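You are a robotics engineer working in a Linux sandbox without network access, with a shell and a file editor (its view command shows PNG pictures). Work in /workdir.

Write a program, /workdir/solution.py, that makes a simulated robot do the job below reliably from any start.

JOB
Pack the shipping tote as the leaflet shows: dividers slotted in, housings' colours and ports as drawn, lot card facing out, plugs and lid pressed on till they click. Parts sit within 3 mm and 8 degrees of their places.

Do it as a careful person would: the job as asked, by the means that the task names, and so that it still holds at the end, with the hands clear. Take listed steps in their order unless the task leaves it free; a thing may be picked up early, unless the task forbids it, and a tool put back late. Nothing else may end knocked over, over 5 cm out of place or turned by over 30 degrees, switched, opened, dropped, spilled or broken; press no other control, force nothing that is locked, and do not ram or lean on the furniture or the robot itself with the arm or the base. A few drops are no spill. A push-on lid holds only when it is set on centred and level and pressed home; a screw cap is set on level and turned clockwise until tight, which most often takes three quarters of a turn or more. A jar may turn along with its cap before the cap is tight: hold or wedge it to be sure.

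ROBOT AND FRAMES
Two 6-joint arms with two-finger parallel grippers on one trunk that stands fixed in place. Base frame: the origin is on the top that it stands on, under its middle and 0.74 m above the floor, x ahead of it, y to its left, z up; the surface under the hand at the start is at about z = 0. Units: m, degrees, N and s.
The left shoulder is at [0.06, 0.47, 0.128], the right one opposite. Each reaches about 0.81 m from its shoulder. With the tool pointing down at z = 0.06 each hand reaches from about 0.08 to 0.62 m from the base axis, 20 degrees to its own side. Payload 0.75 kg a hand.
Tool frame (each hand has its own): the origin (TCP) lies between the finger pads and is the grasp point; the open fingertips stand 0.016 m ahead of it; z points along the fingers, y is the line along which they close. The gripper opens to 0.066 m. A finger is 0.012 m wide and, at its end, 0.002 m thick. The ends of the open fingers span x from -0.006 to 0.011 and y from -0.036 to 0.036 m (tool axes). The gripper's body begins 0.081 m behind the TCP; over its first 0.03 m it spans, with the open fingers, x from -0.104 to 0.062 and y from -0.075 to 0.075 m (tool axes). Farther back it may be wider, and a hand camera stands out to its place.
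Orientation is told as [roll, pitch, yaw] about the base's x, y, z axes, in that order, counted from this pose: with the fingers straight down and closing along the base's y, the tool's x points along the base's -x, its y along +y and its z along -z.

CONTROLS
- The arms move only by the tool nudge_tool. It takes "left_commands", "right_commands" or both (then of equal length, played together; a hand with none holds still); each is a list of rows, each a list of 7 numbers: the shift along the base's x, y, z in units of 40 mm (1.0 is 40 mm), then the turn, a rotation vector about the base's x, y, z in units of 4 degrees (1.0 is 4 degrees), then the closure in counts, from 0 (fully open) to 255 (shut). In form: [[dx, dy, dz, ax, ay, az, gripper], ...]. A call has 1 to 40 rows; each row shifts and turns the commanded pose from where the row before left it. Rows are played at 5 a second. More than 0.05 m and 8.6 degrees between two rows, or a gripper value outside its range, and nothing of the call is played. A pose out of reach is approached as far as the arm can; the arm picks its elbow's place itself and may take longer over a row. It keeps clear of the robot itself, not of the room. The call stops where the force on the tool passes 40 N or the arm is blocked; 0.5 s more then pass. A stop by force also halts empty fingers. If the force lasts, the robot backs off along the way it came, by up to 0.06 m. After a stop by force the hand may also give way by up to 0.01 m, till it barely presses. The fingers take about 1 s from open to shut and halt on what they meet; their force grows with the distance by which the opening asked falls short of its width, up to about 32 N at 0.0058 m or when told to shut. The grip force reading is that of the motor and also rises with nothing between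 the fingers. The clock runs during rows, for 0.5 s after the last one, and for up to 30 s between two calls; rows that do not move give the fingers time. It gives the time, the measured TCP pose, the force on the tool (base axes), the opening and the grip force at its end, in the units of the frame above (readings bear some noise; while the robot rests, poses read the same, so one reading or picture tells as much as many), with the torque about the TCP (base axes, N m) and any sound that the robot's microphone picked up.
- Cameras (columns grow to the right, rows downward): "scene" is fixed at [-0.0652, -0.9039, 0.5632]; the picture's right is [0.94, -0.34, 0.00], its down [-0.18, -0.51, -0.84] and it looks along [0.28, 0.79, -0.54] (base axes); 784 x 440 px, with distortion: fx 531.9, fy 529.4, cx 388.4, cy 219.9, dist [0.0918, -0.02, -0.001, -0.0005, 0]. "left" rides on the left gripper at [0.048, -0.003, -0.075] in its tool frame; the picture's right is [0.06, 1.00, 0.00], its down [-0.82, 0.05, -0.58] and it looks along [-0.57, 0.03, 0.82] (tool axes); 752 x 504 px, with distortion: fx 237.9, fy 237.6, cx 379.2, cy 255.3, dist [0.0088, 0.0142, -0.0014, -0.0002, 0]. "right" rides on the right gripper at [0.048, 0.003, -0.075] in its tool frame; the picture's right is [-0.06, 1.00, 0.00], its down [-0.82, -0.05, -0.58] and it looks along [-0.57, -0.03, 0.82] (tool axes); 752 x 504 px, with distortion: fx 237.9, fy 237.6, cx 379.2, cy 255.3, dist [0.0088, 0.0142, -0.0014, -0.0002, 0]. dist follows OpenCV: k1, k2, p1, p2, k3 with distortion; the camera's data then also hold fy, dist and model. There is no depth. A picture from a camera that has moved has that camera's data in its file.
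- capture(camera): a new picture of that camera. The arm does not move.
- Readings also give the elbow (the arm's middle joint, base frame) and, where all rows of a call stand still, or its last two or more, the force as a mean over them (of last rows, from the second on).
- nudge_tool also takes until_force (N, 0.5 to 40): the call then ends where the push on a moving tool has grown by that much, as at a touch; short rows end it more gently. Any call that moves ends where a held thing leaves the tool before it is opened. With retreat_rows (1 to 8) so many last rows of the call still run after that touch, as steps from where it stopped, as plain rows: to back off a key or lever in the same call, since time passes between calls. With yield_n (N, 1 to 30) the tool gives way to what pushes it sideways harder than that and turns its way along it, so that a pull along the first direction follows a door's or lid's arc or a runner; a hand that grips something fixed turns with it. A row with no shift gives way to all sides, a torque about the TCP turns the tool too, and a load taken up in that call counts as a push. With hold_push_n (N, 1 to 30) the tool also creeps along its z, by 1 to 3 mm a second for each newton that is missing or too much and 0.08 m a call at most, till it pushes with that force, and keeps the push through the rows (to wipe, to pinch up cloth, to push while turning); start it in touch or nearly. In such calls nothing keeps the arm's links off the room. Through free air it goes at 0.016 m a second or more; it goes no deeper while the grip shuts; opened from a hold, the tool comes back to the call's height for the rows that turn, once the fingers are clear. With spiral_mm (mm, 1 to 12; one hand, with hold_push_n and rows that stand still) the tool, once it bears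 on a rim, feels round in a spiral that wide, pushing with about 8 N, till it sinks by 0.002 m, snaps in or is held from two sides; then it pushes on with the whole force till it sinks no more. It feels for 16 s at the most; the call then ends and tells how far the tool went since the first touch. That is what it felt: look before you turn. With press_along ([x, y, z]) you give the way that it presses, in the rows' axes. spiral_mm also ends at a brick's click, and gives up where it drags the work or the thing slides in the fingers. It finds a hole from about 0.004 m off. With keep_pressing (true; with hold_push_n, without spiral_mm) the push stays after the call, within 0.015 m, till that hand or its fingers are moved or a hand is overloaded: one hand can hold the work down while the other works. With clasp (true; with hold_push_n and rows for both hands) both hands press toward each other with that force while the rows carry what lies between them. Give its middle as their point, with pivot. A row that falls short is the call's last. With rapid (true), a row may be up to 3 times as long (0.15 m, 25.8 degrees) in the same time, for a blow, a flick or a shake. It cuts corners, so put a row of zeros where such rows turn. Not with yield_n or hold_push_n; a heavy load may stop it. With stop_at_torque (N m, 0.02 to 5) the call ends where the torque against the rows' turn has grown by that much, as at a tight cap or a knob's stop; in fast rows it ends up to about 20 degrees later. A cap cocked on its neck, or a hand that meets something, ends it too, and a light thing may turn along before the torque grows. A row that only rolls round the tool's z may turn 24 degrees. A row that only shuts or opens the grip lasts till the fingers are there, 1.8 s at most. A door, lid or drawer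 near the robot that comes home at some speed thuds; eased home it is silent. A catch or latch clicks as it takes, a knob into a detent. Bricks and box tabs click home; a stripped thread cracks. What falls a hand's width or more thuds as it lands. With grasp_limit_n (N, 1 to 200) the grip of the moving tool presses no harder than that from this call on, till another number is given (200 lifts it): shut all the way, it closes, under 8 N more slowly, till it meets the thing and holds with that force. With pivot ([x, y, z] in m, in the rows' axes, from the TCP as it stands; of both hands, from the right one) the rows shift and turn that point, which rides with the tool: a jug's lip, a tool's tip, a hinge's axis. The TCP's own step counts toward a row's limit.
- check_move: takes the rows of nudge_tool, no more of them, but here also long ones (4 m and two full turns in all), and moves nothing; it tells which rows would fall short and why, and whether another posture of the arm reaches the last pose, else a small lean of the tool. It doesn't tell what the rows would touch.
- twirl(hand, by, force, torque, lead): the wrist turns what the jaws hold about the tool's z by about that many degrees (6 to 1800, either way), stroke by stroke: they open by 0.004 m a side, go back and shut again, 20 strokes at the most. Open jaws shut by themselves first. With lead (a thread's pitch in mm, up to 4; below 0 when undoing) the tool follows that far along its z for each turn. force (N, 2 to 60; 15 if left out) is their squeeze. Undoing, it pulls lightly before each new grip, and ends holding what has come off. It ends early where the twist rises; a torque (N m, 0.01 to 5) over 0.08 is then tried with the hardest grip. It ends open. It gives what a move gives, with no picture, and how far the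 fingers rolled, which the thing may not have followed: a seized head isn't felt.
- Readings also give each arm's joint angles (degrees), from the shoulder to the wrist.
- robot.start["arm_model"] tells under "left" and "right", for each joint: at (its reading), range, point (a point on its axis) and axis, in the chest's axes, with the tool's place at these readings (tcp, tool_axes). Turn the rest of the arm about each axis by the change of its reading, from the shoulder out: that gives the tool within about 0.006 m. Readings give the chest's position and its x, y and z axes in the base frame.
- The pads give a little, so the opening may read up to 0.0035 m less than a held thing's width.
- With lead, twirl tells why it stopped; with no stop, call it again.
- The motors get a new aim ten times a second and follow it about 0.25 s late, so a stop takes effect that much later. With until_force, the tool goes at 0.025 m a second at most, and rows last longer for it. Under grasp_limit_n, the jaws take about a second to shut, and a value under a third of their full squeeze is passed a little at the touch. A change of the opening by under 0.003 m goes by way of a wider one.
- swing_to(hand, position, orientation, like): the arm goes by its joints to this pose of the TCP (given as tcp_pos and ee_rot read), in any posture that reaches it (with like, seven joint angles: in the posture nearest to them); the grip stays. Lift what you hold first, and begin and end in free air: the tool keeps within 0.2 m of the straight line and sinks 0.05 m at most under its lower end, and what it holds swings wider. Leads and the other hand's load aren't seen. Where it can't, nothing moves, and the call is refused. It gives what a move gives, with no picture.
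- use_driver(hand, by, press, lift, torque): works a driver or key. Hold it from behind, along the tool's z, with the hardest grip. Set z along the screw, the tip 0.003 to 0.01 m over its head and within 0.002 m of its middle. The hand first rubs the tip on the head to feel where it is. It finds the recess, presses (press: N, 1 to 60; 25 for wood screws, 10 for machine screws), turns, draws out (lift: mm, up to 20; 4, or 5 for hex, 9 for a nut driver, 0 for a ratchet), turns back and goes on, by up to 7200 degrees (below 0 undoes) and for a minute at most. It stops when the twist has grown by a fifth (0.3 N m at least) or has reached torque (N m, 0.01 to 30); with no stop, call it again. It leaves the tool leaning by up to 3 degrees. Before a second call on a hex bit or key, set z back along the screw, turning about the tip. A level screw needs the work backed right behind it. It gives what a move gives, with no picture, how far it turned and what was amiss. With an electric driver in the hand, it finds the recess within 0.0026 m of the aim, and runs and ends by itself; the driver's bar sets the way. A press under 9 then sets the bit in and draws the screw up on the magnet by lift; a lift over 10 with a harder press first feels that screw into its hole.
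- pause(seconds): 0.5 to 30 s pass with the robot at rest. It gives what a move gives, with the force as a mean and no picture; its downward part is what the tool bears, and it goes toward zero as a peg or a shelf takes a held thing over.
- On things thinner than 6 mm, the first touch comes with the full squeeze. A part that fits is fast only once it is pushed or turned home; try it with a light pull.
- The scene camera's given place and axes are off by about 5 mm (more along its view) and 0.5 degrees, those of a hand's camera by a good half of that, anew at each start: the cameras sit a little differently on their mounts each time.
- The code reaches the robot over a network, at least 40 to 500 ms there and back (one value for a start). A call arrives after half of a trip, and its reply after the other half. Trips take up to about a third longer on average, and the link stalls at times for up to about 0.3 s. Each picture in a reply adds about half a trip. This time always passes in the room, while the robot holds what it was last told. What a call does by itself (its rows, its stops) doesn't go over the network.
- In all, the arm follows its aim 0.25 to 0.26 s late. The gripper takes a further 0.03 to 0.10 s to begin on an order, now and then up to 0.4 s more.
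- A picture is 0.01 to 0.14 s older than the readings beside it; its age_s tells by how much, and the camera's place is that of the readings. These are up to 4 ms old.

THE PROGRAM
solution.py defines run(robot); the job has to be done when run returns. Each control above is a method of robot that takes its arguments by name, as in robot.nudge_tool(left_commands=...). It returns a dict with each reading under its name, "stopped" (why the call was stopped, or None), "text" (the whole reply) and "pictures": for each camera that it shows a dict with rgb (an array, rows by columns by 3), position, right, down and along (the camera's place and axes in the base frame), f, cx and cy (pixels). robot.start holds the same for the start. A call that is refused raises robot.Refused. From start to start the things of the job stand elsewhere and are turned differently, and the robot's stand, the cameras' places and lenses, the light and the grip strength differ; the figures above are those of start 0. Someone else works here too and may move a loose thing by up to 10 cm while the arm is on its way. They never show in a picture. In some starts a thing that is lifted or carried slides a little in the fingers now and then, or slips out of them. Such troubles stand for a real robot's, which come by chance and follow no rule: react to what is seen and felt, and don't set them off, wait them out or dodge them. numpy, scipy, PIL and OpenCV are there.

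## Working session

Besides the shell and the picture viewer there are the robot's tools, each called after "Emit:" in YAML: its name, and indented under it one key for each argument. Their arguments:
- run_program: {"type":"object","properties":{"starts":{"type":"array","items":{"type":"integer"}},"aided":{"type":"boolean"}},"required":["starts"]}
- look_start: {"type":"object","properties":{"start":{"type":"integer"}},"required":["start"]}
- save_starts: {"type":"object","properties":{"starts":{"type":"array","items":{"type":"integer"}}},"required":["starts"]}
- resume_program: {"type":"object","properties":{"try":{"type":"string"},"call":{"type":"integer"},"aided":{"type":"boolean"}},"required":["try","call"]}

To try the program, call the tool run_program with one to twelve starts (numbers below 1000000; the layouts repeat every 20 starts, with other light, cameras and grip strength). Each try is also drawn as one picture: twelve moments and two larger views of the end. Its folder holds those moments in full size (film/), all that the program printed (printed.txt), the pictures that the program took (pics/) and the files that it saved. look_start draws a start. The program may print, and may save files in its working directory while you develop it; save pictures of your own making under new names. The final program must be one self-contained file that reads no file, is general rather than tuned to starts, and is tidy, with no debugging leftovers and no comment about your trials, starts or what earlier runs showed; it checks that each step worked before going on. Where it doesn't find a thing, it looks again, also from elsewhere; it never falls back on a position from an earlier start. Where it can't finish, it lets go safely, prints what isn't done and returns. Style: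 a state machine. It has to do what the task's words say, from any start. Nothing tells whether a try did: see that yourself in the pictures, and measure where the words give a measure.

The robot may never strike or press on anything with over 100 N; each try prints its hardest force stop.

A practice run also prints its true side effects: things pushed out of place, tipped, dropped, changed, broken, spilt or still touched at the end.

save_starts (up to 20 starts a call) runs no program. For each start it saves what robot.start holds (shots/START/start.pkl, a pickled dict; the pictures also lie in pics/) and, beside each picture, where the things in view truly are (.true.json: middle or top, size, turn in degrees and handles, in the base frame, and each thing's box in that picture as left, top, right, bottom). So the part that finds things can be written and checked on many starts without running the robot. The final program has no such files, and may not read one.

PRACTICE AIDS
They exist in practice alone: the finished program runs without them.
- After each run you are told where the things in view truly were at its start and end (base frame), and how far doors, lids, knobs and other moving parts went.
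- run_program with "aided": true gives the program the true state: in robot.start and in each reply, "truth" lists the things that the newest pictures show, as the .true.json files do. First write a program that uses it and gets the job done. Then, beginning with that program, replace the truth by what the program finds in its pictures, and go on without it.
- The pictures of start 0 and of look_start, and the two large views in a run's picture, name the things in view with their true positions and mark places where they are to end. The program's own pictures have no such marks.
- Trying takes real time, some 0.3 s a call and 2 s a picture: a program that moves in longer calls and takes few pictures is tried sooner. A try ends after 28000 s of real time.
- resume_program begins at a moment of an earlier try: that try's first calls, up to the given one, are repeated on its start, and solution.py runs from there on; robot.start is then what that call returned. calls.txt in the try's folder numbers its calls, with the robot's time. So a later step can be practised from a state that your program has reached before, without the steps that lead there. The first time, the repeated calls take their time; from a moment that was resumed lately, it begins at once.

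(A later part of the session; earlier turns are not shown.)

Emit:
run_program:
  starts: [45,46,48,29,30]
  aided: true

```text
start 45: the program ran to its end; ended at 584 s after 401 calls; force stops 0; side effects: none; picture: runs/030_start45/film.png
truly, at the start (base frame, m): shipping tote middle [0.282, 0.068, 0.025], turned 94.0 degrees; long divider middle [0.255, 0.35, 0.021], turned -72.0 degrees; short divider middle [0.222, 0.34, 0.021], turned -72.0 degrees; short divider middle [0.19, 0.329, 0.021], turned -72.0 degrees; lot card middle [0.157, 0.319, 0.025], turned -72.0 degrees; valve housing middle [0.227, -0.259, 0.011], turned -20.0 degrees; valve housing middle [0.167, -0.129, 0.011], turned 59.0 degrees; valve housing middle [0.118, -0.244, 0.011], turned 35.0 degrees; valve housing middle [0.141, 0.104, 0.011], turned 105.0 degrees; valve housing middle [0.242, -0.125, 0.011], turned 79.0 degrees; valve housing middle [0.053, -0.162, 0.011], turned 23.0 degrees; port plug middle [0.195, -0.189, 0.011], turned 175.0 degrees; port plug middle [0.497, -0.382, 0.011], turned -166.0 degrees; port plug middle [0.11, -0.345, 0.011], turned -2.0 degrees; port plug middle [0.454, -0.353, 0.011], turned -64.0 degrees; port plug middle [0.338, -0.243, 0.011], turned -156.0 degrees
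truly, at the end (base frame, m): shipping tote middle [0.282, 0.069, 0.025], turned 95.0 degrees; long divider middle [0.273, 0.068, 0.025], turned 95.0 degrees; short divider middle [0.269, 0.106, 0.025], turned 5.0 degrees; short divider middle [0.277, 0.031, 0.025], turned 5.0 degrees; lot card middle [0.353, 0.074, 0.028], turned 94.0 degrees; valve housing middle [0.227, -0.259, 0.011], turned -20.0 degrees; valve housing middle [0.166, -0.131, 0.011], turned 61.0 degrees; valve housing middle [0.118, -0.244, 0.011], turned 35.0 degrees; valve housing middle [0.141, 0.104, 0.011], turned 105.0 degrees; valve housing middle [0.242, -0.125, 0.011], turned 79.0 degrees; valve housing middle [0.053, -0.162, 0.011], turned 23.0 degrees; port plug middle [0.195, -0.189, 0.011], turned 175.0 degrees; port plug middle [0.497, -0.382, 0.011], turned -166.0 degrees; port plug middle [0.11, -0.345, 0.011], turned -2.0 degrees; port plug middle [0.454, -0.353, 0.011], turned -64.0 degrees; port plug middle [0.338, -0.243, 0.011], turned -156.0 degrees
The tote is packed.

start 46: the program ran to its end; ended at 581 s after 392 calls; force stops 0; side effects: none; picture: runs/030_start46/film.png
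truly, at the start (base frame, m): shipping tote middle [0.268, 0.027, 0.025], turned -102.0 degrees; long divider middle [0.217, 0.311, 0.021], turned -76.0 degrees; short divider middle [0.184, 0.303, 0.021], turned -76.0 degrees; short divider middle [0.151, 0.294, 0.021], turned -76.0 degrees; lot card middle [0.118, 0.286, 0.025], turned -76.0 degrees; valve housing middle [0.417, -0.009, 0.011], turned 47.0 degrees; valve housing middle [0.265, -0.252, 0.011], turned -11.0 degrees; valve housing middle [0.323, -0.181, 0.011], turned 48.0 degrees; valve housing middle [0.242, -0.32, 0.011], turned -82.0 degrees; valve housing middle [0.099, -0.096, 0.011], turned 60.0 degrees; valve housing middle [0.078, -0.184, 0.011], turned -138.0 degrees; port plug middle [0.291, -0.541, 0.011], turned -174.0 degrees; port plug middle [0.422, -0.187, 0.011], turned 43.0 degrees; port plug middle [0.519, -0.314, 0.011], turned -13.0 degrees; port plug middle [0.15, -0.14, 0.011], turned 2.0 degrees; port plug middle [0.323, -0.352, 0.011], turned -30.0 degrees
truly, at the end (base frame, m): shipping tote middle [0.267, 0.029, 0.025], turned -101.0 degrees; long divider middle [0.276, 0.027, 0.025], turned -100.0 degrees; short divider middle [0.283, 0.065, 0.025], turned -11.0 degrees; short divider middle [0.269, -0.01, 0.025], turned -10.0 degrees; lot card middle [0.196, 0.041, 0.028], turned -101.0 degrees; valve housing middle [0.417, -0.009, 0.011], turned 47.0 degrees; valve housing middle [0.265, -0.252, 0.011], turned -11.0 degrees; valve housing middle [0.323, -0.181, 0.011], turned 48.0 degrees; valve housing middle [0.242, -0.32, 0.011], turned -82.0 degrees; valve housing middle [0.099, -0.096, 0.011], turned 60.0 degrees; valve housing middle [0.078, -0.184,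 0.011], turned -138.0 degrees; port plug middle [0.291, -0.541, 0.011], turned -174.0 degrees; port plug middle [0.422, -0.187, 0.011], turned 43.0 degrees; port plug middle [0.519, -0.314, 0.011], turned -13.0 degrees; port plug middle [0.15, -0.14, 0.011], turned 2.0 degrees; port plug middle [0.323, -0.352, 0.011], turned -30.0 degrees
The tote is packed.

start 48: the program ran to its end; ended at 776 s after 383 calls; force stops 0; side effects: none; picture: runs/030_start48/film.png
truly, at the start (base frame, m): shipping tote middle [0.267, 0.075, 0.025], turned 90.0 degrees; long divider middle [0.246, 0.328, 0.021], turned -65.0 degrees; short divider middle [0.216, 0.313, 0.021], turned -65.0 degrees; short divider middle [0.185, 0.299, 0.021], turned -65.0 degrees; lot card middle [0.154, 0.285, 0.025], turned -65.0 degrees; valve housing middle [0.445, 0.082, 0.011], turned 152.0 degrees; valve housing middle [0.395, -0.085, 0.011], turned 157.0 degrees; valve housing middle [0.258, -0.15, 0.011], turned 53.0 degrees; valve housing middle [0.395, -0.528, 0.011], turned 21.0 degrees; valve housing middle [0.359, -0.252, 0.011], turned -158.0 degrees; valve housing middle [0.462, -0.291, 0.011], turned 174.0 degrees; port plug middle [0.229, -0.502, 0.011], turned 163.0 degrees; port plug middle [0.222, -0.306, 0.011], turned 67.0 degrees; port plug middle [0.267, -0.306, 0.011], turned 78.0 degrees; port plug middle [0.387, -0.455, 0.011], turned 64.0 degrees; port plug middle [0.201, -0.231, 0.011], turned -33.0 degrees
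truly, at the end (base frame, m): shipping tote middle [0.274, 0.078, 0.025], turned 88.0 degrees; long divider middle [0.266, 0.078, 0.025], turned -92.0 degrees; short divider middle [0.266, 0.116, 0.025], turned -1.0 degrees; short divider middle [0.265, 0.04, 0.025], turned 178.0 degrees; lot card middle [0.346, 0.076, 0.028], turned 88.0 degrees; valve housing middle [0.445, 0.082, 0.011], turned 152.0 degrees; valve housing middle [0.395, -0.085, 0.011], turned 157.0 degrees; valve housing middle [0.258, -0.15, 0.011], turned 53.0 degrees; valve housing middle [0.395, -0.528, 0.011], turned 21.0 degrees; valve housing middle [0.359, -0.252, 0.011], turned -158.0 degrees; valve housing middle [0.462, -0.291, 0.011], turned 174.0 degrees; port plug middle [0.227, -0.415, 0.011], turned -25.0 degrees; port plug middle [0.229, -0.502, 0.011], turned 163.0 degrees; port plug middle [0.222, -0.306, 0.011], turned 67.0 degrees; port plug middle [0.267, -0.306, 0.011], turned 78.0 degrees; port plug middle [0.387, -0.455, 0.011], turned 64.0 degrees
The tote is packed.

start 29: the program ran to its end; ended at 417 s after 307 calls; force stops 0; side effects: none; picture: runs/030_start29/film.png
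truly, at the start (base frame, m): shipping tote middle [0.277, 0.057, 0.025], turned -95.0 degrees; long divider middle [0.3, 0.314, 0.021], turned -52.0 degrees; short divider middle [0.273, 0.293, 0.021], turned -52.0 degrees; short divider middle [0.246, 0.272, 0.021], turned -52.0 degrees; lot card middle [0.22, 0.251, 0.025], turned -52.0 degrees; valve housing middle [0.517, -0.428, 0.011], turned 124.0 degrees; valve housing middle [0.547, -0.309, 0.011], turned -61.0 degrees; valve housing middle [0.332, -0.121, 0.011], turned -172.0 degrees; valve housing middle [0.428, -0.229, 0.011], turned -97.0 degrees; valve housing middle [0.23, -0.322, 0.011], turned -101.0 degrees; port plug middle [0.3, -0.476, 0.011], turned -120.0 degrees; port plug middle [0.468, -0.141, 0.011], turned 48.0 degrees; port plug middle [0.252, -0.247, 0.011], turned -74.0 degrees; port plug middle [0.617, -0.27, 0.011], turned -146.0 degrees; port plug middle [0.484, -0.094, 0.011], turned -105.0 degrees; port plug middle [0.302, -0.198, 0.011], turned -42.0 degrees
truly, at the end (base frame, m): shipping tote middle [0.281, 0.058, 0.025], turned -95.0 degrees; long divider middle [0.29, 0.057, 0.025], turned -95.0 degrees; short divider middle [0.294, 0.095, 0.025], turned -5.0 degrees; short divider middle [0.286, 0.019, 0.025], turned -5.0 degrees; lot card middle [0.21, 0.066, 0.028], turned -96.0 degrees; valve housing middle [0.202, -0.465, 0.011], turned -86.0 degrees; valve housing middle [0.517, -0.428, 0.011], turned 124.0 degrees; valve housing middle [0.547, -0.309, 0.011], turned -61.0 degrees; valve housing middle [0.332, -0.121, 0.011], turned -172.0 degrees; valve housing middle [0.428, -0.229, 0.011], turned -97.0 degrees; valve housing middle [0.23, -0.322, 0.011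], turned -101.0 degrees; port plug middle [0.3, -0.476, 0.011], turned -120.0 degrees; port plug middle [0.468, -0.141, 0.011], turned 48.0 degrees; port plug middle [0.252, -0.247, 0.011], turned -74.0 degrees; port plug middle [0.617, -0.27, 0.011], turned -146.0 degrees; port plug middle [0.484, -0.094, 0.011], turned -105.0 degrees
The tote is packed.

start 30: the program ran to its end; ended at 1280 s after 739 calls; force stops 2, the hardest at 54 N; side effects: none; picture: runs/030_start30/film.png
truly, at the start (base frame, m): shipping tote middle [0.257, 0.063, 0.025], turned -69.0 degrees; long divider middle [0.257, 0.341, 0.021], turned -58.0 degrees; short divider middle [0.228, 0.323, 0.021], turned -58.0 degrees; short divider middle [0.199, 0.304, 0.021], turned -58.0 degrees; lot card middle [0.171, 0.286, 0.025], turned -58.0 degrees; valve housing middle [0.222, -0.389, 0.011], turned 20.0 degrees; valve housing middle [0.475, -0.294, 0.011], turned -63.0 degrees; valve housing middle [0.435, -0.044, 0.011], turned 113.0 degrees; valve housing middle [0.403, -0.23, 0.011], turned 77.0 degrees; valve housing middle [0.427, 0.04, 0.011], turned -35.0 degrees; valve housing middle [0.092, -0.19, 0.011], turned -106.0 degrees; port plug middle [0.352, -0.279, 0.011], turned 98.0 degrees; port plug middle [0.496, -0.459, 0.011], turned 24.0 degrees; port plug middle [0.312, -0.212, 0.011], turned 97.0 degrees; port plug middle [0.215, -0.319, 0.011], turned -7.0 degrees; port plug middle [0.259, -0.261, 0.011], turned 119.0 degrees
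truly, at the end (base frame, m): shipping tote middle [0.278, 0.017, 0.025], turned -66.0 degrees; long divider middle [0.286, 0.02, 0.025], turned -66.0 degrees; short divider middle [0.27, 0.055, 0.025], turned 24.0 degrees; short divider middle [0.301, -0.015, 0.025], turned 24.0 degrees; lot card middle [0.229, 0.066, 0.01], turned 25.0 degrees; valve housing middle [0.222, -0.389, 0.011], turned 20.0 degrees; valve housing middle [0.475, -0.294, 0.011], turned -63.0 degrees; valve housing middle [0.435, -0.044, 0.011], turned 113.0 degrees; valve housing middle [0.403, -0.23, 0.011], turned 77.0 degrees; valve housing middle [0.427, 0.04, 0.011], turned -35.0 degrees; valve housing middle [0.092, -0.19, 0.011], turned -106.0 degrees; port plug middle [0.352, -0.279, 0.011], turned 98.0 degrees; port plug middle [0.496, -0.459, 0.011], turned 24.0 degrees; port plug middle [0.312, -0.212, 0.011], turned 97.0 degrees; port plug middle [0.215, -0.319, 0.011], turned -7.0 degrees; port plug middle [0.259, -0.261, 0.011], turned 119.0 degrees
No lot card is to be found.
Not done: lot card
```

```bash
cd /workdir && ./ev 030_start45 030_start46 030_start48 030_start29 030_start30 | sed 's/the short divider slipped out of the[a-z ]*/SLIP/g' | cut -c1-1700; ./judge 030_start30
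```

```text
== 030_start45
| 50 longL c0.0 l0: <64 drop 0.5> [65 insert: the long divider SLIP] EX74+ | 74 longL c8.1 l46 PASS FALLEN: <95 carry INSERT r 0.6> s119 S ok | 141 shorL c0.0 l0: <152 drop 0.2> [153 insert: SLIP] EX162+ shorL | 192 shorL c6.8 l43 PASS FALLEN: <205 drop 0.7> [206 hand_over: SLIP] EX216+ | 216 shorR c7.2 l45 PASS FALLEN: <237 carry INSERT l 0.0> [239 insert: SLIP] EX249+ | 249 shorR c7.7 l45 PASS FALLEN: <270 carry INSERT l 0.0> S ok | 301 lotL c0.6 l0: <311 drop 0.1> [312 insert: the lot card SLIPers] EX321+ | 321 lotL c10.8 l44 PASS FALLEN: <347 carry INSERT r 2.0> <354 read> h!358 s367 h!372 s381 h!386 S ok [401 The tote is packed.]
== 030_start46
| 50 longL c0.0 l0: <60 drop 0.2> [61 insert: the long divider SLIP] EX70+ | 70 longL c7.9 l45 PASS FALLEN: [81 pick: the long divider SLIPer] EX90+ | 90 longL c7.9 l45 PASS FALLEN: <115 carry INSERT r 0.0> S ok | 140 shorL c0.0 l0: <155 drop 0.2> [156 insert: SLIP] EX165+ | 165 shorL c0.0 l0: s194 S ok | 217 shorL c6.8 l43 PASS FALLEN: <229 drop 0.6> [230 hand_over: SLIP] EX241+ | 241 shorL c7.1 l45 PASS FALLEN: <266 carry INSERT r 0.0> S ok | 295 lotL c0.4 l0: <307 drop 0.2> [308 insert: the lot card SLIPers] EX317+ <317 drag [-10.8 10.5]> EX337+ | 337 lotL c11.0 l45 PASS FALLEN: <367 carry INSERT r 1.3> <371 read> S ok [392 The tote is packed.]
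== 030_start48
| 50 longL c0.0 l0: <60 drop 0.5> [61 insert: the long divider SLIP] EX70+ longL | 100 shorL c0.0 l0: <113 drop 0.1> [114 insert: SLIP] EX123+ shorL | 155 shorL c8.7 l45 PASS FALLEN: <172 drop 0.5> [173 hand_over: SLIP] EX184+ | 184 shorL c7.5 l45 PASS FALLEN: <205 carry INSERT r 0.1> S ok | 233 lotL c0.6 l0: <243 drop 0.5> [244 insert: the lot card SLIPers] EX253+ | 253 lotL c26.7 l33 PASS FALLEN: m!257 EX263- EX277- EX285- EX325+ | 325 lotL c34.2 l33 PASS FALLEN: m!329 EX336+ | 336 lotL c11.1 l50 PASS FALLEN: <359 carry INSERT r 2.3> <367 read> h!371 S ok [383 The tote is packed.]
== 030_start29
| 54 longL c0.0 l0: <67 drop 0.3> [68 insert: the long divider SLIP] EX77+ longL | 108 shorL c0.0 l0: <121 drop 0.5> [122 insert: SLIP] EX131+ shorL | 163 shorL c0.1 l0: <174 drop 0.3> [175 insert: SLIP] EX184+ shorL | 223 lotL c0.4 l0: <233 drop 0.7> [234 insert: the lot card SLIPers] EX243+ | 243 lotL c9.7 l45 PASS FALLEN: h!263 <269 carry INSERT r 0.5> <273 read> s285 S ok [307 The tote is packed.]
== 030_start30
| 50 longL c0.0 l0: <62 drop 0.6> [63 insert: the long divider SLIP] EX72+ longL | 109 shorL c0.1 l0: <120 drop 0.5> [121 insert: SLIP] EX130+ shorL | 167 shorL c7.5 l44 PASS FALLEN: <183 drop 0.4> [184 hand_over: SLIP] EX193+ | 193 shorR c7.7 l45 PASS FALLEN: <223 carry INSERT l 0.1> S ok | 264 lotL c0.4 l0: <280 drop 0.7> [281 insert: the lot card SLIPers] EX290+ | 290 lotL c26.8 l45 PASS FALLEN: m!292 EX298+ | 298 lotL c25.0 l45 PASS FALLEN: [303 pick: the left arm was stopped: stopped in row 6] | 306 lotL c20.9 l45 PASS FALLEN: EX321- EX335- EX341- EX383- EX389- EX403- EX417- EX478+ | 478 lotL c23.5 l45 PASS FALLEN: [483 pick: the left arm was stopped: stopped in row 6] | 485 lotL c28.1 l45 PASS FALLEN: EX493+ | 493 lotL c27.4 l45 PASS FALLEN: EX510-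 EX524- EX530- EX570- EX576- EX590- EX592- EX656- EX662- EX669- EX684- EX691- EX694- EX700- EX714- EX738- [738 No lot card is to be found.] [739 Not done: lot card]
start30 long 0.6/0 shor 1.1/0 valv(0!) 0.0/0 port(0!) 0.0/0 lot(0!) 0.0/0 tote(0!) 0.0/0 | tote moves 303:9 311:12 483:9 501:12
```

```bash
cd /workdir && cat > dev/c3.py <<'E'
WHICH=('housing','plug','card','lid');SPAN=(0.3,1.0);G['cap']=1900
class _P:
    def __gt__(s,x): return x<(1 if G['p'].place.shape in(CARD,LID) else 0.4)
PROB=_P()
E
python3 build.py dev/wrap.py dev/x4.py dev/drop.py dev/c3.py
```

```text
(no output)
```

Emit:
run_program:
  starts: [30,31,32,33,35]
  aided: true

```text
start 30: the program ran to its end; ended at 1555 s after 945 calls; force stops 0; side effects: none; picture: runs/031_start30/film.png
truly, at the start (base frame, m): shipping tote middle [0.257, 0.063, 0.025], turned -69.0 degrees; long divider middle [0.257, 0.341, 0.021], turned -58.0 degrees; short divider middle [0.228, 0.323, 0.021], turned -58.0 degrees; short divider middle [0.199, 0.304, 0.021], turned -58.0 degrees; lot card middle [0.171, 0.286, 0.025], turned -58.0 degrees; valve housing middle [0.222, -0.389, 0.011], turned 20.0 degrees; valve housing middle [0.475, -0.294, 0.011], turned -63.0 degrees; valve housing middle [0.435, -0.044, 0.011], turned 113.0 degrees; valve housing middle [0.403, -0.23, 0.011], turned 77.0 degrees; valve housing middle [0.427, 0.04, 0.011], turned -35.0 degrees; valve housing middle [0.092, -0.19, 0.011], turned -106.0 degrees; port plug middle [0.352, -0.279, 0.011], turned 98.0 degrees; port plug middle [0.496, -0.459, 0.011], turned 24.0 degrees; port plug middle [0.312, -0.212, 0.011], turned 97.0 degrees; port plug middle [0.215, -0.319, 0.011], turned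 -7.0 degrees; port plug middle [0.259, -0.261, 0.011], turned 119.0 degrees
truly, at the end (base frame, m): shipping tote middle [0.257, 0.064, 0.025], turned -69.0 degrees; lot card middle [0.191, 0.039, 0.028], turned -69.0 degrees; tote lid middle [0.266, 0.067, 0.057], turned 110.0 degrees; plug holder middle [0.358, -0.38, 0.007], turned -90.0 degrees; divider holder middle [0.213, 0.313, 0.008], turned -57.0 degrees; cloth tray middle [0.318, -0.783, 0.011], turned -90.0 degrees; pink lens cloth middle [0.196, -0.783, 0.01], its own corners [[0.107, -0.642, 0.005], [0.141, -0.921, 0.005], [0.232, -0.924, 0.005], [0.286, -0.645, 0.005]], 53% lying open; green pane cloth middle [0.425, -0.782, 0.012], its own corners [[0.358, -0.649, 0.005], [0.339, -0.911, 0.005], [0.509, -0.911, 0.005], [0.5, -0.655, 0.005]], 43% lying open; red hose plug middle [0.355, 0.83, 0.008], turned -90.0 degrees
The tote is packed.

start 31: the program ran to its end; ended at 2872 s after 1299 calls; force stops 2, the hardest at 40 N; side effects: st plug4 is still touched; picture: runs/031_start31/film.png
truly, at the start (base frame, m): shipping tote middle [0.312, 0.064, 0.025], turned -99.0 degrees; long divider middle [0.312, 0.327, 0.021], turned -70.0 degrees; short divider middle [0.28, 0.315, 0.021], turned -70.0 degrees; short divider middle [0.248, 0.303, 0.021], turned -70.0 degrees; lot card middle [0.216, 0.291, 0.025], turned -70.0 degrees; valve housing middle [0.489, -0.024, 0.011], turned 90.0 degrees; valve housing middle [0.282, -0.267, 0.011], turned 26.0 degrees; valve housing middle [0.483, 0.145, 0.011], turned 63.0 degrees; valve housing middle [0.516, -0.378, 0.011], turned -93.0 degrees; valve housing middle [0.3, -0.123, 0.011], turned -99.0 degrees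; valve housing middle [0.409, -0.282, 0.011], turned 107.0 degrees; port plug middle [0.318, -0.451, 0.011], turned 19.0 degrees; port plug middle [0.042, -0.094, 0.011], turned -81.0 degrees; port plug middle [0.198, -0.341, 0.011], turned -43.0 degrees; port plug middle [0.432, -0.085, 0.011], turned -167.0 degrees; port plug middle [0.211, -0.306, 0.011], turned -9.0 degrees
truly, at the end (base frame, m): shipping tote middle [0.355, 0.003, 0.025], turned -79.0 degrees; long divider middle [0.364, 0.006, 0.025], turned -79.0 degrees; short divider middle [0.371, -0.032, 0.025], turned 11.0 degrees; short divider middle [0.357, 0.043, 0.025], turned 11.0 degrees; lot card middle [0.215, 0.291, 0.025], turned -70.0 degrees; valve housing middle [0.396, 0.012, 0.015], turned -79.0 degrees; valve housing middle [0.41, -0.063, 0.015], turned -79.0 degrees; valve housing middle [0.382, 0.086, 0.015], turned -79.0 degrees; valve housing middle [0.105, 0.0, 0.011], turned -48.0 degrees; valve housing middle [0.317, 0.074, 0.015], turned -79.0 degrees; valve housing middle [0.331, -0.001, 0.015], turned -80.0 degrees; port plug middle [0.315, 0.087, 0.031], turned -14.0 degrees; port plug middle [0.329, 0.012, 0.031], turned -123.0 degrees; port plug middle [0.367, -0.073, 0.016], turned 26.0 degrees; port plug middle [0.379, 0.099, 0.031], turned -85.0 degrees; port plug middle [0.096, 0.01, 0.026], turned 73.0 degrees
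Not done: plug, lot card, lid

start 32: the program ran to its end; ended at 1551 s after 936 calls; force stops 2, the hardest at 46 N; side effects: none; picture: runs/031_start32/film.png
truly, at the start (base frame, m): shipping tote middle [0.151, 0.034, 0.025], turned -98.0 degrees; long divider middle [0.333, 0.272, 0.021], turned -120.0 degrees; short divider middle [0.304, 0.289, 0.021], turned -120.0 degrees; short divider middle [0.274, 0.306, 0.021], turned -120.0 degrees; lot card middle [0.245, 0.323, 0.025], turned -120.0 degrees; valve housing middle [0.196, -0.315, 0.011], turned -45.0 degrees; valve housing middle [0.614, -0.333, 0.011], turned 130.0 degrees; valve housing middle [0.467, -0.102, 0.011], turned -10.0 degrees; valve housing middle [0.47, 0.056, 0.011], turned -40.0 degrees; valve housing middle [0.316, -0.115, 0.011], turned -7.0 degrees; valve housing middle [0.302, -0.196, 0.011], turned 148.0 degrees; port plug middle [0.439, -0.183, 0.011], turned -71.0 degrees; port plug middle [0.361, -0.256, 0.011], turned -91.0 degrees; port plug middle [0.505, -0.323, 0.011], turned -131.0 degrees; port plug middle [0.18, -0.14, 0.011], turned 156.0 degrees; port plug middle [0.21, -0.241, 0.011], turned -159.0 degrees
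truly, at the end (base frame, m): shipping tote middle [0.153, 0.041, 0.025], turned -98.0 degrees; long divider middle [0.161, 0.04, 0.025], turned -98.0 degrees; short divider middle [0.156, 0.003, 0.025], turned -8.0 degrees; short divider middle [0.167, 0.078, 0.025], turned -8.0 degrees; lot card middle [0.097, 0.06, 0.07], turned -98.0 degrees; valve housing middle [0.194, 0.035, 0.015], turned -98.0 degrees; valve housing middle [0.204, 0.111, 0.015], turned -98.0 degrees; valve housing middle [0.184, -0.04, 0.015], turned -98.0 degrees; valve housing middle [0.129, 0.044, 0.015], turned -98.0 degrees; valve housing middle [0.119, -0.031, 0.015], turned -98.0 degrees; valve housing middle [0.139, 0.12, 0.015], turned -98.0 degrees; port plug middle [0.121, -0.018, 0.03], turned -14.0 degrees; port plug middle [0.131, 0.057, 0.03], turned -43.0 degrees; port plug middle [0.14, 0.132, 0.031], turned -73.0 degrees; port plug middle [0.185, -0.027, 0.03], turned 154.0 degrees; port plug middle [0.196, 0.048, 0.03], turned -126.0 degrees
No lot card is to be found.
Not done: lot card, lid

start 33: the program ran to its end; ended at 1640 s after 764 calls; force stops 0; side effects: none; picture: runs/031_start33/film.png
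truly, at the start (base frame, m): shipping tote middle [0.273, 0.01, 0.025], turned 115.0 degrees; long divider middle [0.361, 0.316, 0.021], turned -74.0 degrees; short divider middle [0.329, 0.307, 0.021], turned -74.0 degrees; short divider middle [0.296, 0.297, 0.021], turned -74.0 degrees; lot card middle [0.263, 0.288, 0.025], turned -74.0 degrees; valve housing middle [0.443, -0.038, 0.011], turned 62.0 degrees; valve housing middle [0.325, -0.574, 0.011], turned -73.0 degrees; valve housing middle [0.298, -0.283, 0.011], turned 107.0 degrees; valve housing middle [0.204, -0.404, 0.011], turned -169.0 degrees; valve housing middle [0.165, -0.178, 0.011], turned -38.0 degrees; valve housing middle [0.525, -0.385, 0.011], turned -179.0 degrees; port plug middle [0.453, -0.416, 0.018], turned 35.0 degrees; port plug middle [0.143, -0.346, 0.011], turned -173.0 degrees; port plug middle [0.455, -0.167, 0.011], turned 75.0 degrees; port plug middle [0.455, -0.52, 0.011], turned -116.0 degrees; port plug middle [0.123, -0.11, 0.011], turned 172.0 degrees
truly, at the end (base frame, m): shipping tote middle [0.298, 0.012, 0.025], turned 122.0 degrees; long divider middle [0.291, 0.008, 0.025], turned -59.0 degrees; short divider middle [0.311, -0.024, 0.025], turned 31.0 degrees; short divider middle [0.271, 0.04, 0.025], turned 32.0 degrees; lot card middle [0.263, 0.287, 0.025], turned -73.0 degrees; valve housing middle [0.222, 0.055, 0.015], turned 122.0 degrees; valve housing middle [0.302, -0.075, 0.015], turned 122.0 degrees; valve housing middle [0.262, -0.01, 0.015], turned 122.0 degrees; valve housing middle [0.279, 0.089, 0.015], turned 122.0 degrees; valve housing middle [0.319, 0.024, 0.015], turned 122.0 degrees; valve housing middle [0.358, -0.04, 0.015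], turned 122.0 degrees; port plug middle [0.309, -0.086, 0.031], turned 109.0 degrees; port plug middle [0.143, -0.346, 0.011], turned -173.0 degrees; port plug middle [0.39, -0.053, 0.029], turned 122.0 degrees; port plug middle [0.48, -0.394, 0.011], turned 124.0 degrees; port plug middle [0.099, -0.003, 0.011], turned 176.0 degrees
Not done: plug, plug, plug, plug, lot card, lid

start 35: the program ran to its end; ended at 1567 s after 873 calls; force stops 3, the hardest at 47 N; side effects: none; picture: runs/031_start35/film.png
truly, at the start (base frame, m): shipping tote middle [0.288, 0.071, 0.025], turned -107.0 degrees; long divider middle [0.353, 0.367, 0.021], turned -88.0 degrees; short divider middle [0.319, 0.365, 0.021], turned -88.0 degrees; short divider middle [0.285, 0.364, 0.021], turned -88.0 degrees; lot card middle [0.251, 0.363, 0.025], turned -88.0 degrees; valve housing middle [0.461, -0.164, 0.011], turned 99.0 degrees; valve housing middle [0.515, -0.466, 0.011], turned 5.0 degrees; valve housing middle [0.458, 0.168, 0.011], turned 122.0 degrees; valve housing middle [0.61, -0.345, 0.011], turned 23.0 degrees; valve housing middle [0.324, -0.164, 0.011], turned -69.0 degrees; valve housing middle [0.21, -0.361, 0.011], turned -159.0 degrees; port plug middle [0.121, -0.277, 0.011], turned 79.0 degrees; port plug middle [0.48, -0.352, 0.011], turned 168.0 degrees; port plug middle [0.202, -0.102, 0.011], turned -3.0 degrees; port plug middle [0.42, -0.264, 0.011], turned -115.0 degrees; port plug middle [0.43, -0.491, 0.011], turned -170.0 degrees
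truly, at the end (base frame, m): shipping tote middle [0.227, -0.012, 0.025], turned -141.0 degrees; long divider middle [0.232, -0.019, 0.025], turned -141.0 degrees; short divider middle [0.203, -0.042, 0.025], turned -51.0 degrees; short divider middle [0.262, 0.005, 0.025], turned -51.0 degrees; valve housing middle [0.194, -0.092, 0.015], turned -141.0 degrees; valve housing middle [0.313, 0.004, 0.015], turned -141.0 degrees; valve housing middle [0.253, -0.044, 0.015], turned -141.0 degrees; valve housing middle [0.272, 0.055, 0.015], turned -141.0 degrees; valve housing middle [0.212, 0.007, 0.015], turned -141.0 degrees; valve housing middle [0.227, 0.242, 0.022], turned -34.0 degrees; port plug middle [0.282, 0.063, 0.031], turned -39.0 degrees; port plug middle [0.205, -0.084, 0.03], turned -166.0 degrees; port plug middle [0.146, -0.073, 0.02], turned 117.0 degrees; port plug middle [0.222, 0.015, 0.031], turned -119.0 degrees; port plug middle [0.263, -0.036, 0.031], turned 52.0 degrees; tote lid middle [0.572, 0.388, 0.014], turned -25.0 degrees
Not done: plug, lot card, lid
```

```bash
cd /workdir && sed -i "s/^print(s.replace('  ',' '))/print(re.sub(r'\\\\[(\\\\d+) \\\\w+: the [a-z ]*(SLIP|slipped)[a-z ]*\\\\]',r'SLIP\\\\1',s.replace('  ',' ')).replace(' arm was stopped: stopped in row',' STOP').replace(' FALLEN',' F'))/" ev && ./ev 031_start3{0,1,2,3,5} | cut -c1-2600; ./judge 031_start3{1,2,3,5} | sed 's/ long.*|//'
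```

```text
== 031_start30
 longL shorL shorL purpR purpR | 201 purpL c3.6 l15: <216 drop 0.8> SLIP217 EX226+ purpL oranR | 273 oranR c1.2 l3: s293 S ok oranL | 334 plugR c0.0 l0: m!337 plugR | 360 plugR c0.3 l0: <372 drop 1.0> SLIP373 EX383+ | 383 plugL c8.0 l45 RELAY F: <395 drop 0.5> SLIP396 EX406+ plugR | 430 plugR c0.8 l0: <441 drop 0.6> SLIP442 EX453+ plugR | 476 plugL c5.3 l30 F: EX496+ | 496 plugR c2.6 l10 RELAY F: | 513 plugR c9.3 l55 RELAY F: plugL | 550 plugR c0.4 l5 RELAY F: | 567 plugR c9.2 l50 RELAY F: plugL | 611 plugR c0.0 l0 RELAY F: <624 drop 0.4> SLIP625 EX636+ | 636 plugR c0.2 l5 RELAY F: | 652 plugR c10.0 l55 RELAY F: | 667 plugL c0.2 l0: [680 insert: the plug has turned in the fingers] ok <685 carry SET_DOWN l 0.8> | 692 plugL c1.2 l15: m!696 | 698 plugR c0.5 l10 RELAY F: | 714 plugR c9.5 l55 RELAY F: plugL | 753 lotL c0.4 l0: <763 drop 0.5> SLIP764 EX774+ | 774 lotR c29.8 l45 PASS: m!776 <783 drag [-12.3 -8.6]> EX801+ <801 drag [-12.3 -8.6]> EX818+ | 818 lotL c9.4 l45 PASS F: SLIP830 EX840+ | 840 lotR c9.4 l45 PASS F: <860 carry INSERT l 0.4> <864 read> S ok ok | 885 lid(L c0.0 l0: <897 drop 0.6> SLIP898 EX907+ lid(L [945 The tote is packed.]
== 031_start31
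 longL shorL shorL purpL purpR | 208 purpR c5.2 l30 RELAY: purpL | 251 oranR c0.9 l3: <263 drop 0.3> SLIP264 EX275+ oranR | 301 oranR c2.2 l15: <312 drop 0.4> SLIP313 EX324+ oranR | 353 oranR c11.2 l50 RELAY F: m!357 EX363+ | 363 oranR c11.2 l50 RELAY F: m!365 EX371+ | 371 oranR c11.3 l50 RELAY F: m!373 EX379+ | 379 oranR c11.3 l35 RELAY F: m!383 EX389+ | 389 oranR c11.3 l50 RELAY F: m!391 EX397+ | 397 oranR c11.3 l50 RELAY F: m!401 EX407+ | 407 oranR c11.1 l50 RELAY F: m!409 EX415+ | 415 oranR c11.1 l35 RELAY F: m!419 EX425+ | 425 oranR c11.2 l35 RELAY F: m!429 EX435+ | 435 oranR c11.1 l35 RELAY F: m!439 EX445+ | 445 oranR c11.0 l35 RELAY F: oranL | 486 plugR c0.0 l0: <499 drop 0.8> SLIP500 EX511+ | 511 plugR c25.6 l45 RELAY F: EX526+ | 526 plugR c23.2 l35 RELAY F: m!528 EX534+ plugR | 556 plugR c0.4 l0: <565 drop 0.4> SLIP566 EX577+ plugR | 599 plugR c1.6 l15: SLIP608 EX620+ plugL | 649 plugR c9.2 l55 RELAY F: | 668 plugR c8.3 l50 RELAY F: [677 set_down: there is no way for the right hand] ok <682 carry SET_DOWN r 5.0> plugL | 713 plugL c2.8 l30 RELAY F: EX731+ | 731 plugR c2.9 l30 RELAY F: [744 set_down: the plug has turned in the fingers] ok <749 carry SET_DOWN r 0.2> | 757 plugR c9.8 l55 RELAY F: h!768 plugL <795 drag [21.2 22.9]> EX812- EX828- EX834- EX879+ EX885+ <885 noplan> | 885 plugR c23.6 l45 RELAY F: EX900+ <900 drag [31. 3.5]> EX919- EX937- EX944+ | 944 plugR c22.9 l50 RELAY F: m!947 EX955- EX973- EX980- EX1025+ | 1025 plugL c19.0 l35 RELAY F: EX1045+ | 1045 plugR c21.5 l45 RELAY F: EX1060+ | 1060 plugR c24.0 l55 RELAY F: EX1076- EX1093+ <1093 drag [12.4 -8.4]> EX1116+ | 1116 plugL c21.4 l30 RELAY F: EX1135+ | 1135 plugL c25.4 l50 RELAY F: EX1152- EX1170- EX1178- EX1221+ EX1227+ <1227 noplan> EX1233+ <1233 noplan> EX1239+ <1239 noplan> | 1239 plugR c28.0 l45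 RELAY F: [1244 pick: the right STOP ] <1248 drag [-3.1 14.7]> EX1265+ <1265 drag [ 12.6 -73.9]> EX1283+ | 1283 plugR c5.7 l30: p!1294 [1294 insert: the tote is not where it was] [1299 leave: the right STOP] [1299 Not done: plug, lot card, lid]
== 031_start32
 longL shorL shorL purpR purpR purpR | 238 oranR c1.5 l3: <247 drop 0.7> SLIP248 EX259+ | 259 oranL c2.5 l6 F: <271 drop 0.5> SLIP272 EX281+ oranL oranR oranL plugR | 381 plugR c0.0 l0: <390 drop 0.4> SLIP391 EX402+ | 402 plugR c4.2 l25 RELAY F: [407 pick: the right STOP ] | 411 plugR c14.3 l10 RELAY F: [415 pick: the right STOP ] plugR plugR plugR | 495 plugR c1.9 l10 RELAY F: <508 drop 0.9> SLIP509 EX521+ plugR | 547 plugR c0.4 l10 RELAY F: | 564 plugL c9.2 l55 RELAY F: plugL | 608 lotL c2.9 l15: <618 drop 0.9> SLIP619 EX630- EX638- EX658- EX673- EX718- EX733- EX748- EX763- EX827- EX835- EX837- EX852- EX867- EX882- EX896- EX910- EX935- [935 No lot card is to be found.] [936 Not done: lot card, lid]
== 031_start33
 longL shorL shorL purpR purpR purpR | 255 oranR c0.8 l3: s277 h!279 S ok oranR | 318 oranR c2.3 l15: <327 drop 0.7> SLIP328 EX339+ EX385+ | 385 oranL c15.2 l55 RELAY F: | 405 oranL c0.5 l3: m!407 | 413 oranL c11.1 l35 RELAY F: oranL | 457 plugR c0.0 l0: <468 drop 0.3> SLIP469 EX480+ plugR plugR | 525 plugR c0.0 l0: <538 drop 0.7> SLIP539 EX550+ | 550 plugL c19.0 l0 RELAY F: EX568+ | 568 plugR c12.9 l35 RELAY F: EX583+ | 583 plugL c16.9 l10 RELAY F: m!586 EX594+ | 594 plugL c17.5 l15 RELAY F: m!597 EX604+ | 604 plugL c25.7 l30 RELAY F: m!607 EX614+ | 614 plugR c20.8 l30 RELAY F: m!616 EX622+ | 622 plugL c20.2 l15 RELAY F: m!625 EX633+ | 633 plugL c20.3 l10 RELAY F: m!636 EX644+ | 644 plugL c28.5 l45 F: m!647 EX655+ | 655 plugL c20.3 l15 RELAY F: m!658 EX666+ | 666 plugL c19.7 l10 RELAY F: m!669 EX676+ | 676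 plugL c17.4 l10 RELAY F: m!679 EX687+ | 687 plugL c18.9 l10 RELAY F: m!690 EX698+ | 698 plugL c19.8 l15 RELAY F: m!701 EX709+ | 709 plugR c19.5 l35 RELAY F: m!711 EX717+ | 717 plugL c28.7 l45 F: m!720 EX728+ | 728 plugR c20.5 l40 RELAY F: EX742+ | 742 plugR c0.0 l0: [754 insert: the tote has moved] [764 Not done: plug, plug, plug, plug, lot card, lid]
== 031_start35
 longL shorL shorL | 159 purpL c1.0 l3: <174 drop 0.5> SLIP175 [177 recover: the left arm was stopped: it fell short] purpR | 204 purpR c0.9 l0 RELAY: purpL | 251 purpL c3.3 l15 RELAY F: | 270 purpL c11.1 l35 RELAY F: purpL oranR | 338 oranR c2.1 l15: <347 drop 0.5> SLIP348 EX359+ | 359 oranR c4.7 l15 RELAY: <369 drop 0.8> SLIP370 EX381+ | 381 oranR c3.8 l15 RELAY: oranL | 426 oranR c3.1 l15 RELAY: oranL plugR | 494 plugR c0.1 l0: <503 drop 0.5> SLIP504 EX515+ | 515 plugL c17.5 l15: | 527 plugL c12.1 l30: | 538 plugL c18.5 l15: m!540 plugR plugR plugR plugR EX661+ EX667+ <667 noplan> | 667 plugL c23.6 l45 RELAY F: EX685+ | 685 plugL c1.7 l0: <697 drop 0.8> SLIP698 EX715- EX722+ EX728+ <728 noplan> <728 drag [-34.7 -36. ]> EX747- | 749 plugL c1.1 l15: m!752 | 753 plugR c9.7 l55 RELAY F: [759 pick: the right STOP ] EX770+ <770 noplan> <770 drag [-34. -36.7]> m!774 EX780+ <780 drag [-31.7 -38.7]> EX799- | 801 plugL c1.4 l15: m!804 | 804 plugR c9.6 l55 RELAY F: m!809 EX823- | 823 plugR c9.6 l55 RELAY F: [829 pick: the right STOP ] EX844+ <844 noplan> <844 drag [-74.9 -3.5]> EX867+ | 867 plugR c6.5 l45 RELAY F: [872 pick: the right STOP ] [873 Not done: plug, lot card, lid]
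start31 tote moves 805:13 909:10 910:9 1275:50 1276:10
start32 tote moves 405:8
start33 tote moves 734:9
start35 tote moves 673:7 675:43 739:45 757:12 759:18 789:43 808:15 827:12 854:51 855:23
```

```bash
cd /workdir && sed -n '112,139p;165,344p' src/20_shapes.py
```

```text
    def crossing(self, points, way, margin):
        enter, leave = super().crossing(points, way, margin)
        speed = np.maximum(length(way[..., :2]), 1e-9)
        nearest = -(points * way)[..., :2].sum(-1) / speed ** 2
        gap = length((points + nearest[..., None] * way)[..., :2])
        half = np.sqrt(np.maximum((self.radius + margin / 2) ** 2 - gap ** 2, 0)) / speed
        return np.maximum(enter, nearest - half), np.minimum(leave, nearest + half)


@dataclass
class Grip:
    """Fingers close along this frame's y and reach so deep past its origin."""
    frame: np.ndarray
    width: float
    depth: float
    cost: float = 0.0


@dataclass
class Mark:
    """A face that is known by a dark spot, or one of a colour, beside a light one."""
    normal: np.ndarray
    dark: np.ndarray
    light: np.ndarray
    colour: int = None




@dataclass(eq=False)
class Thing:
    """A shape at a pose; it is unsure while it is not known which way its mark faces."""
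    shape: Shape
    pose: np.ndarray
    unsure: bool = False

    @property
    def middle(self):
        return apply(self.pose, self.shape.body.middle)

    @property
    def corners(self):
        return apply(self.pose, np.vstack([solid.corners for solid in self.shape.solids]))

    @property
    def solids(self):
        return [(self.pose, solid) for solid in self.shape.solids]

    @property
    def upright(self):
        return self.pose[2, 2] > 0.9

    @property
    def on_edge(self):
        return bool(self.shape.colour & WHITE) and self.upright

    @property
    def flat(self):
        return np.ptp(self.corners[:, 2]) < 6 * MM

    @property
    def levelled(self):
        """Its pose, but for the slight lean of a plate that stands on edge or lies flat."""
        across = self.pose[:3, 1]
        if self.on_edge:
            top = apply(self.pose, (self.shape.body.high[2] - 6 * MM) * UP)
            return turned_about(self.pose, top, np.cross(across, across * (1, 1, 0)))
        return turned_about(self.pose, self.middle, np.cross(across, across * UP) * self.flat)

    def distance(self, point):
        return self.shape.body.distance(apply(inverse(self.pose), point))

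    def within(self, pose):
        """The same thing, told in the frame in which its own frame has this pose."""
        return Thing(self.shape, pose @ self.pose)


def patch(x, y, z):
    """A grid of points over ranges given in millimetres."""
    return np.array(list(product(*(np.unique(np.linspace(*r, 5)) for r in (x, y, z))))) * MM


def plate(name, size, mark, tops, sides, depth=7, colour=WHITE, twins=2):
    """It is held at some places of its top edge, the first by choice, or across its height."""
    long, thick, high = size
    body = Block((-long / 2, long / 2), (-thick / 2, thick / 2), (0, high))
    grips = [Grip(shift(x * MM, 0, (high - 6) * MM), thick * MM, depth * MM, 2 * (abs(x) > tops[0]))
             for x in tops]
    grips += [Grip(shift(x * MM, 0, high / 2 * MM) @ turn_x(90 * DEG), high * MM,
                   (thick / 2 - 1) * MM, abs(x) / 40) for side in sides for x in (side, -side)]
    return Shape(name, colour, body, body.edges(colour), [body], grips, twins,
                 (np.eye(4), turn_x(90 * DEG)), mark)


def notches(places, z):
    dark = np.vstack([patch((x - 1, x + 1), (-1.5, -1.5), z) for x in places])
    return Mark(np.array([0, -1.0, 0]), dark, dark * (1, 1, -1) + 0.032 * UP)


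def housing(name, colour):
    body = Block((-30, 30), (-14, 14), (0, 22))
    port = circle(PORT[0] / MM, 22, 4.4, lighter=-1, painted=True)
    grips = [Grip(standing(0, 0, 90 * DEG, 11 * MM), 60 * MM, 2 * MM, 2)]
    for x in (0, -18, 18):
        at = shift(x * MM, 0, 11 * MM)
        grips += [Grip(at, 28 * MM, -4 * MM, 4 * bool(x)),
                  Grip(at @ turn_x(90 * DEG), 22 * MM, -5 * MM, 4 * bool(x))]
    mark = Mark(UP, patch((-15, -11), (-2, 2), (22, 22)), patch((8, 15), (-3, 3), (22, 22)))
    return Shape(name, colour, body, np.concatenate([body.edges(colour), port]), [body], grips, 1,
                 (np.eye(4), turn_x(90 * DEG), turn_y(90 * DEG)), mark, axle=(1, 0, 0))


def plug():
    solids = [Drum(4, (0, 6)), Drum(7.5, (6, 8.5)), Drum(6.75, (8.5, 21))]
    outline = {"inner": RED, "not_outer": RED}
    edges = [circle(0, 21, 6.75, inner=RED, painted=True), circle(0, 8.2, 7.5, **outline),
             circle(0, 6.2, 7.5, -UP, **outline), circle(0, 0.2, 3.9, -UP, **outline),
             solids[0].flanks(RED), solids[2].flanks(RED)]
    return Shape("plug", RED, Block((-6, 6), (-6, 6), (4, 21)), np.concatenate(edges), solids,
                 [Grip(shift(z=15.5 * MM), 13.5 * MM, 4 * MM)], 12,
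                 (np.eye(4), turn_y(93 * DEG), turn_y(np.pi)), axle=(0, 1, 0))


def lid():
    body = Block((-116, 116), (-68, 68), (7, 10))
    handle, skirt = Block((-35, 35), (-9, 9), (10, 27)), Block((-111, 111), (-63, 63), (0, 7))
    return Shape("lid", BLUE, body, body.edges(BLUE), [body, handle, skirt],
                 [Grip(shift(z=20 * MM), 18 * MM, 5 * MM)], 2, axle=(1, 0, 0))


def tote():
    body = Block((-116, 116), (-68, 68), (0, 50))
    holder = Block((-36, 36), (-85.8, -68), (0, 20))
    walls = [Block((112 * s, 116 * s), (-68, 68), (0, 50)) for s in (1, -1)]
    walls += [Block((-116, 116), (64 * s, 68 * s), (0, 50)) for s in (1, -1)]
    holder_edges = holder.edges(YELLOW)
    top_rim = (holder_edges["at"][:, 1] < -0.07) & (holder_edges["at"][:, 2] > 0.0195)
    edges = [body.edges(NEUTRAL), holder_edges[top_rim],
             Block((-112.4, 112.4), (-64.35, 64.35), (9, 50)).mouth(),
             Block((-30.9, 30.9), (-82.1, -78.3), (2, 20)).mouth()]
    foam = Block((-112, 112), (-64, 64), (0, 9))
    return Shape("tote", NEUTRAL, body, np.concatenate(edges), walls + [holder, foam])


def obstacle(name, body, colour=ANY):
    return Shape(name, colour, body, body.edges(colour), [body])


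PORT = np.array([-13, 0, 22]) * MM
TOTE, PLUG, LID = tote(), plug(), lid()
LONG_DIVIDER = plate("long divider", (222, 3, 32), notches((-38, 38), (19, 29)),
                     (0, -60, 60), (24, 55, 80))
SHORT_DIVIDER = plate("short divider", (126, 3, 32), notches([0], (3, 13)), (19, -19), (15, 45))
GREEN_BAND = Mark(np.array([0, -1.0, 0]), patch((-24, 24), (-1, -1), (27, 39)),
                  patch((-24, 24), (-1, -1), (0, 16)), GREEN)
CARD = plate("lot card", (60, 2, 40), GREEN_BAND, (0, -17, 17), [18], 3.5, WHITE | GREEN, 1)
PURPLE_HOUSING = housing("purple housing", PURPLE)
ORANGE_HOUSING = housing("orange housing", ORANGE)
PARTS = (LONG_DIVIDER, SHORT_DIVIDER, CARD, PURPLE_HOUSING, ORANGE_HOUSING, PLUG, LID)
LEAFLET = obstacle("leaflet", Block((0, 2), (-210, 210), (0, 300)), WHITE)
LEAFLET_LEAN = turn_y(30 * DEG)
WALL = obstacle("wall behind the leaflet", Block((210, 500), (-1000, 1000), (0, 1000)))

FINGERTIP = np.array([3.2, 0, 16]) * MM


def finger_edges(opening):
    """The straight parts of the fingers' outlines, in tool axes."""
    parts = []
    for s in (1, -1):
        for start, end, side in (((8, 0, 16), (-0.5, 0, 16), (0, -s, 0)),
                                 ((-2.7, 0.4, 11), (-24.2, 6.47, -48), (0, -s, 0)),
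                                 ((9.5, 3.2, 13), (15.34, 15.94, -16), (1, 0, 0))):
            ends = (np.array([start, end]) * MM + (0, opening / 2, 0)) * (1, s, 1)
            parts.append(line(*ends, -UP, side, inner=DARK, lighter=-1, painted=True))
    return np.concatenate(parts)


def finger_hulls(opening):
    """Convex sets of points that enclose the fingers, in tool axes."""
    wedge = list(product((-1.5, 9), (0, 2), [16])) + list(product((-28, 23), (5, 33), [-55]))
    knuckle = [(x, y, z) for y in (4, 26) for x, z in
               ((30, -44), (31, -60), (20, -75), (0, -90), (-30, -90), (-30, -55))]
    return [(np.array(hull) * MM + (0, opening / 2, 0)) * (1, s, 1)
            for hull in (wedge, knuckle) for s in (1, -1)]


def finger_points(opening):
    """Points on the fingers' skin, in tool axes."""
    back = np.r_[0:20:4, 20:40:5, 40:75:10]
    rim = [np.c_[x, y, 16 - back] for x in (-2.5 - 0.35 * back, 4 - 0.08 * back, 9 + 0.2 * back)
           for y in (0.1 * back, np.minimum(2 + 0.44 * back, 26))]
    return np.vstack([(np.vstack(rim) * MM + (0, opening / 2, 0)) * (1, s, 1) for s in (1, -1)])


def finger_solids(opening):
    """Steps that enclose both fingers, in tool axes."""
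    half = opening / 2 / MM
    return [Block((-3 - 0.35 * back, 9 + 0.2 * back), (-wide, wide), (16 - back, 16 - front))
            for front, back in ((0, 10), (10, 22), (22, 40), (40, 97))
            for wide in [half + min(2 + 0.44 * back, 26)]]


HAND_SOLIDS = [Block((-44, 24), (-75, 75), (-111, -81)), Block((24, 62), (-15, 15), (-98, -70)),
               Block((-125, -44), (-24, 24), (-158, -95)), Block((-48, 28), (-32, 32), (-225, -111))]
HAND_POINTS = np.vstack([solid.skeleton(0.03) for solid in HAND_SOLIDS])
```

```bash
cd /workdir && cat > dev/k11.py <<'E'
# k11 RUN:n,n ... : zoom on the examined things (n = call at which EXAMINE is logged); first and last view
import sys;sys.path.insert(0,'/workdir/dev')
from rp import *
import os
ims=[];lab=[]
for arg in sys.argv[1:]:
    run,ns=arg.split(':');ns=[int(x) for x in ns.split(',')]
    m=loadrun(run);m.KEEP=lambda k:False;po=m.posed;L=recs(run)
    def h(shape,sig,solids):
        r=po(shape,sig,solids);n=m.G['r'].n
        if n in ns:
            T=[t for t in L[sig[0][0].n][2]['truth'] if shape.name.split()[-1] in t['name']]
            if r is not None:
                t=min(T,key=lambda t:np.linalg.norm(t['centre']-r.middle));to=m.G['p'].scene.tote;i=m.inverse(to)
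                print(run,n,'est',(m.apply(i,r.middle)*1e3).round(1),'axis',(i@r.pose)[:3,2].round(2),'true z %.0f tilt %d'%(t['centre'][2]*1e3,t['tilt']),'off',((t['centre']-r.middle)*1e3).round(0))
            for v,px in sig[:int(os.environ.get('NV',2))]:
                s=4 if shape is m.PLUG else 2;im=show(m,v,[r] if r else [],s,dim=False)
                ims.append(cv2.getRectSubPix(im,(300,300),tuple((px.mean(0)*s).tolist())));lab.append('%s:%d'%(run[-2:],v.n))
        return r
    m.posed=h;replay(m,run,max(ns))
mont(ims,6,'/workdir/v/m.png',.85,lab)
E
rm -f v/m.png; time python3 dev/k11.py 031_start31:511,879,944 031_start33:550,583,644 031_start35:515,661,722
```

```text
Still running in the background as job /tmp/bash_jobs.1000/504b00a5fe9c (pid 10231).
```

View /workdir/v/m.png

```text
The path /workdir/v/m.png does not exist. Please provide a valid path.
```

```bash
cat /tmp/bash_jobs.1000/504b00a5fe9c/stdout /tmp/bash_jobs.1000/504b00a5fe9c/stderr; ps aux --sort=-%cpu | head -4 | cut -c1-200
```

```text
USER       PID %CPU %MEM    VSZ   RSS TTY      STAT START   TIME COMMAND
root         1  0.5  0.3  67772 14600 ?        S<Ll 03:10   3:11 /process_api --firecracker-init --addr 0.0.0.0:2024 --max-ws-buffer-size 32768 --block-local-connections --log-vsock-port 5002 --contro
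root       676  0.4  0.0      0     0 ?        I    03:10   2:35 [kdamond.0]
```

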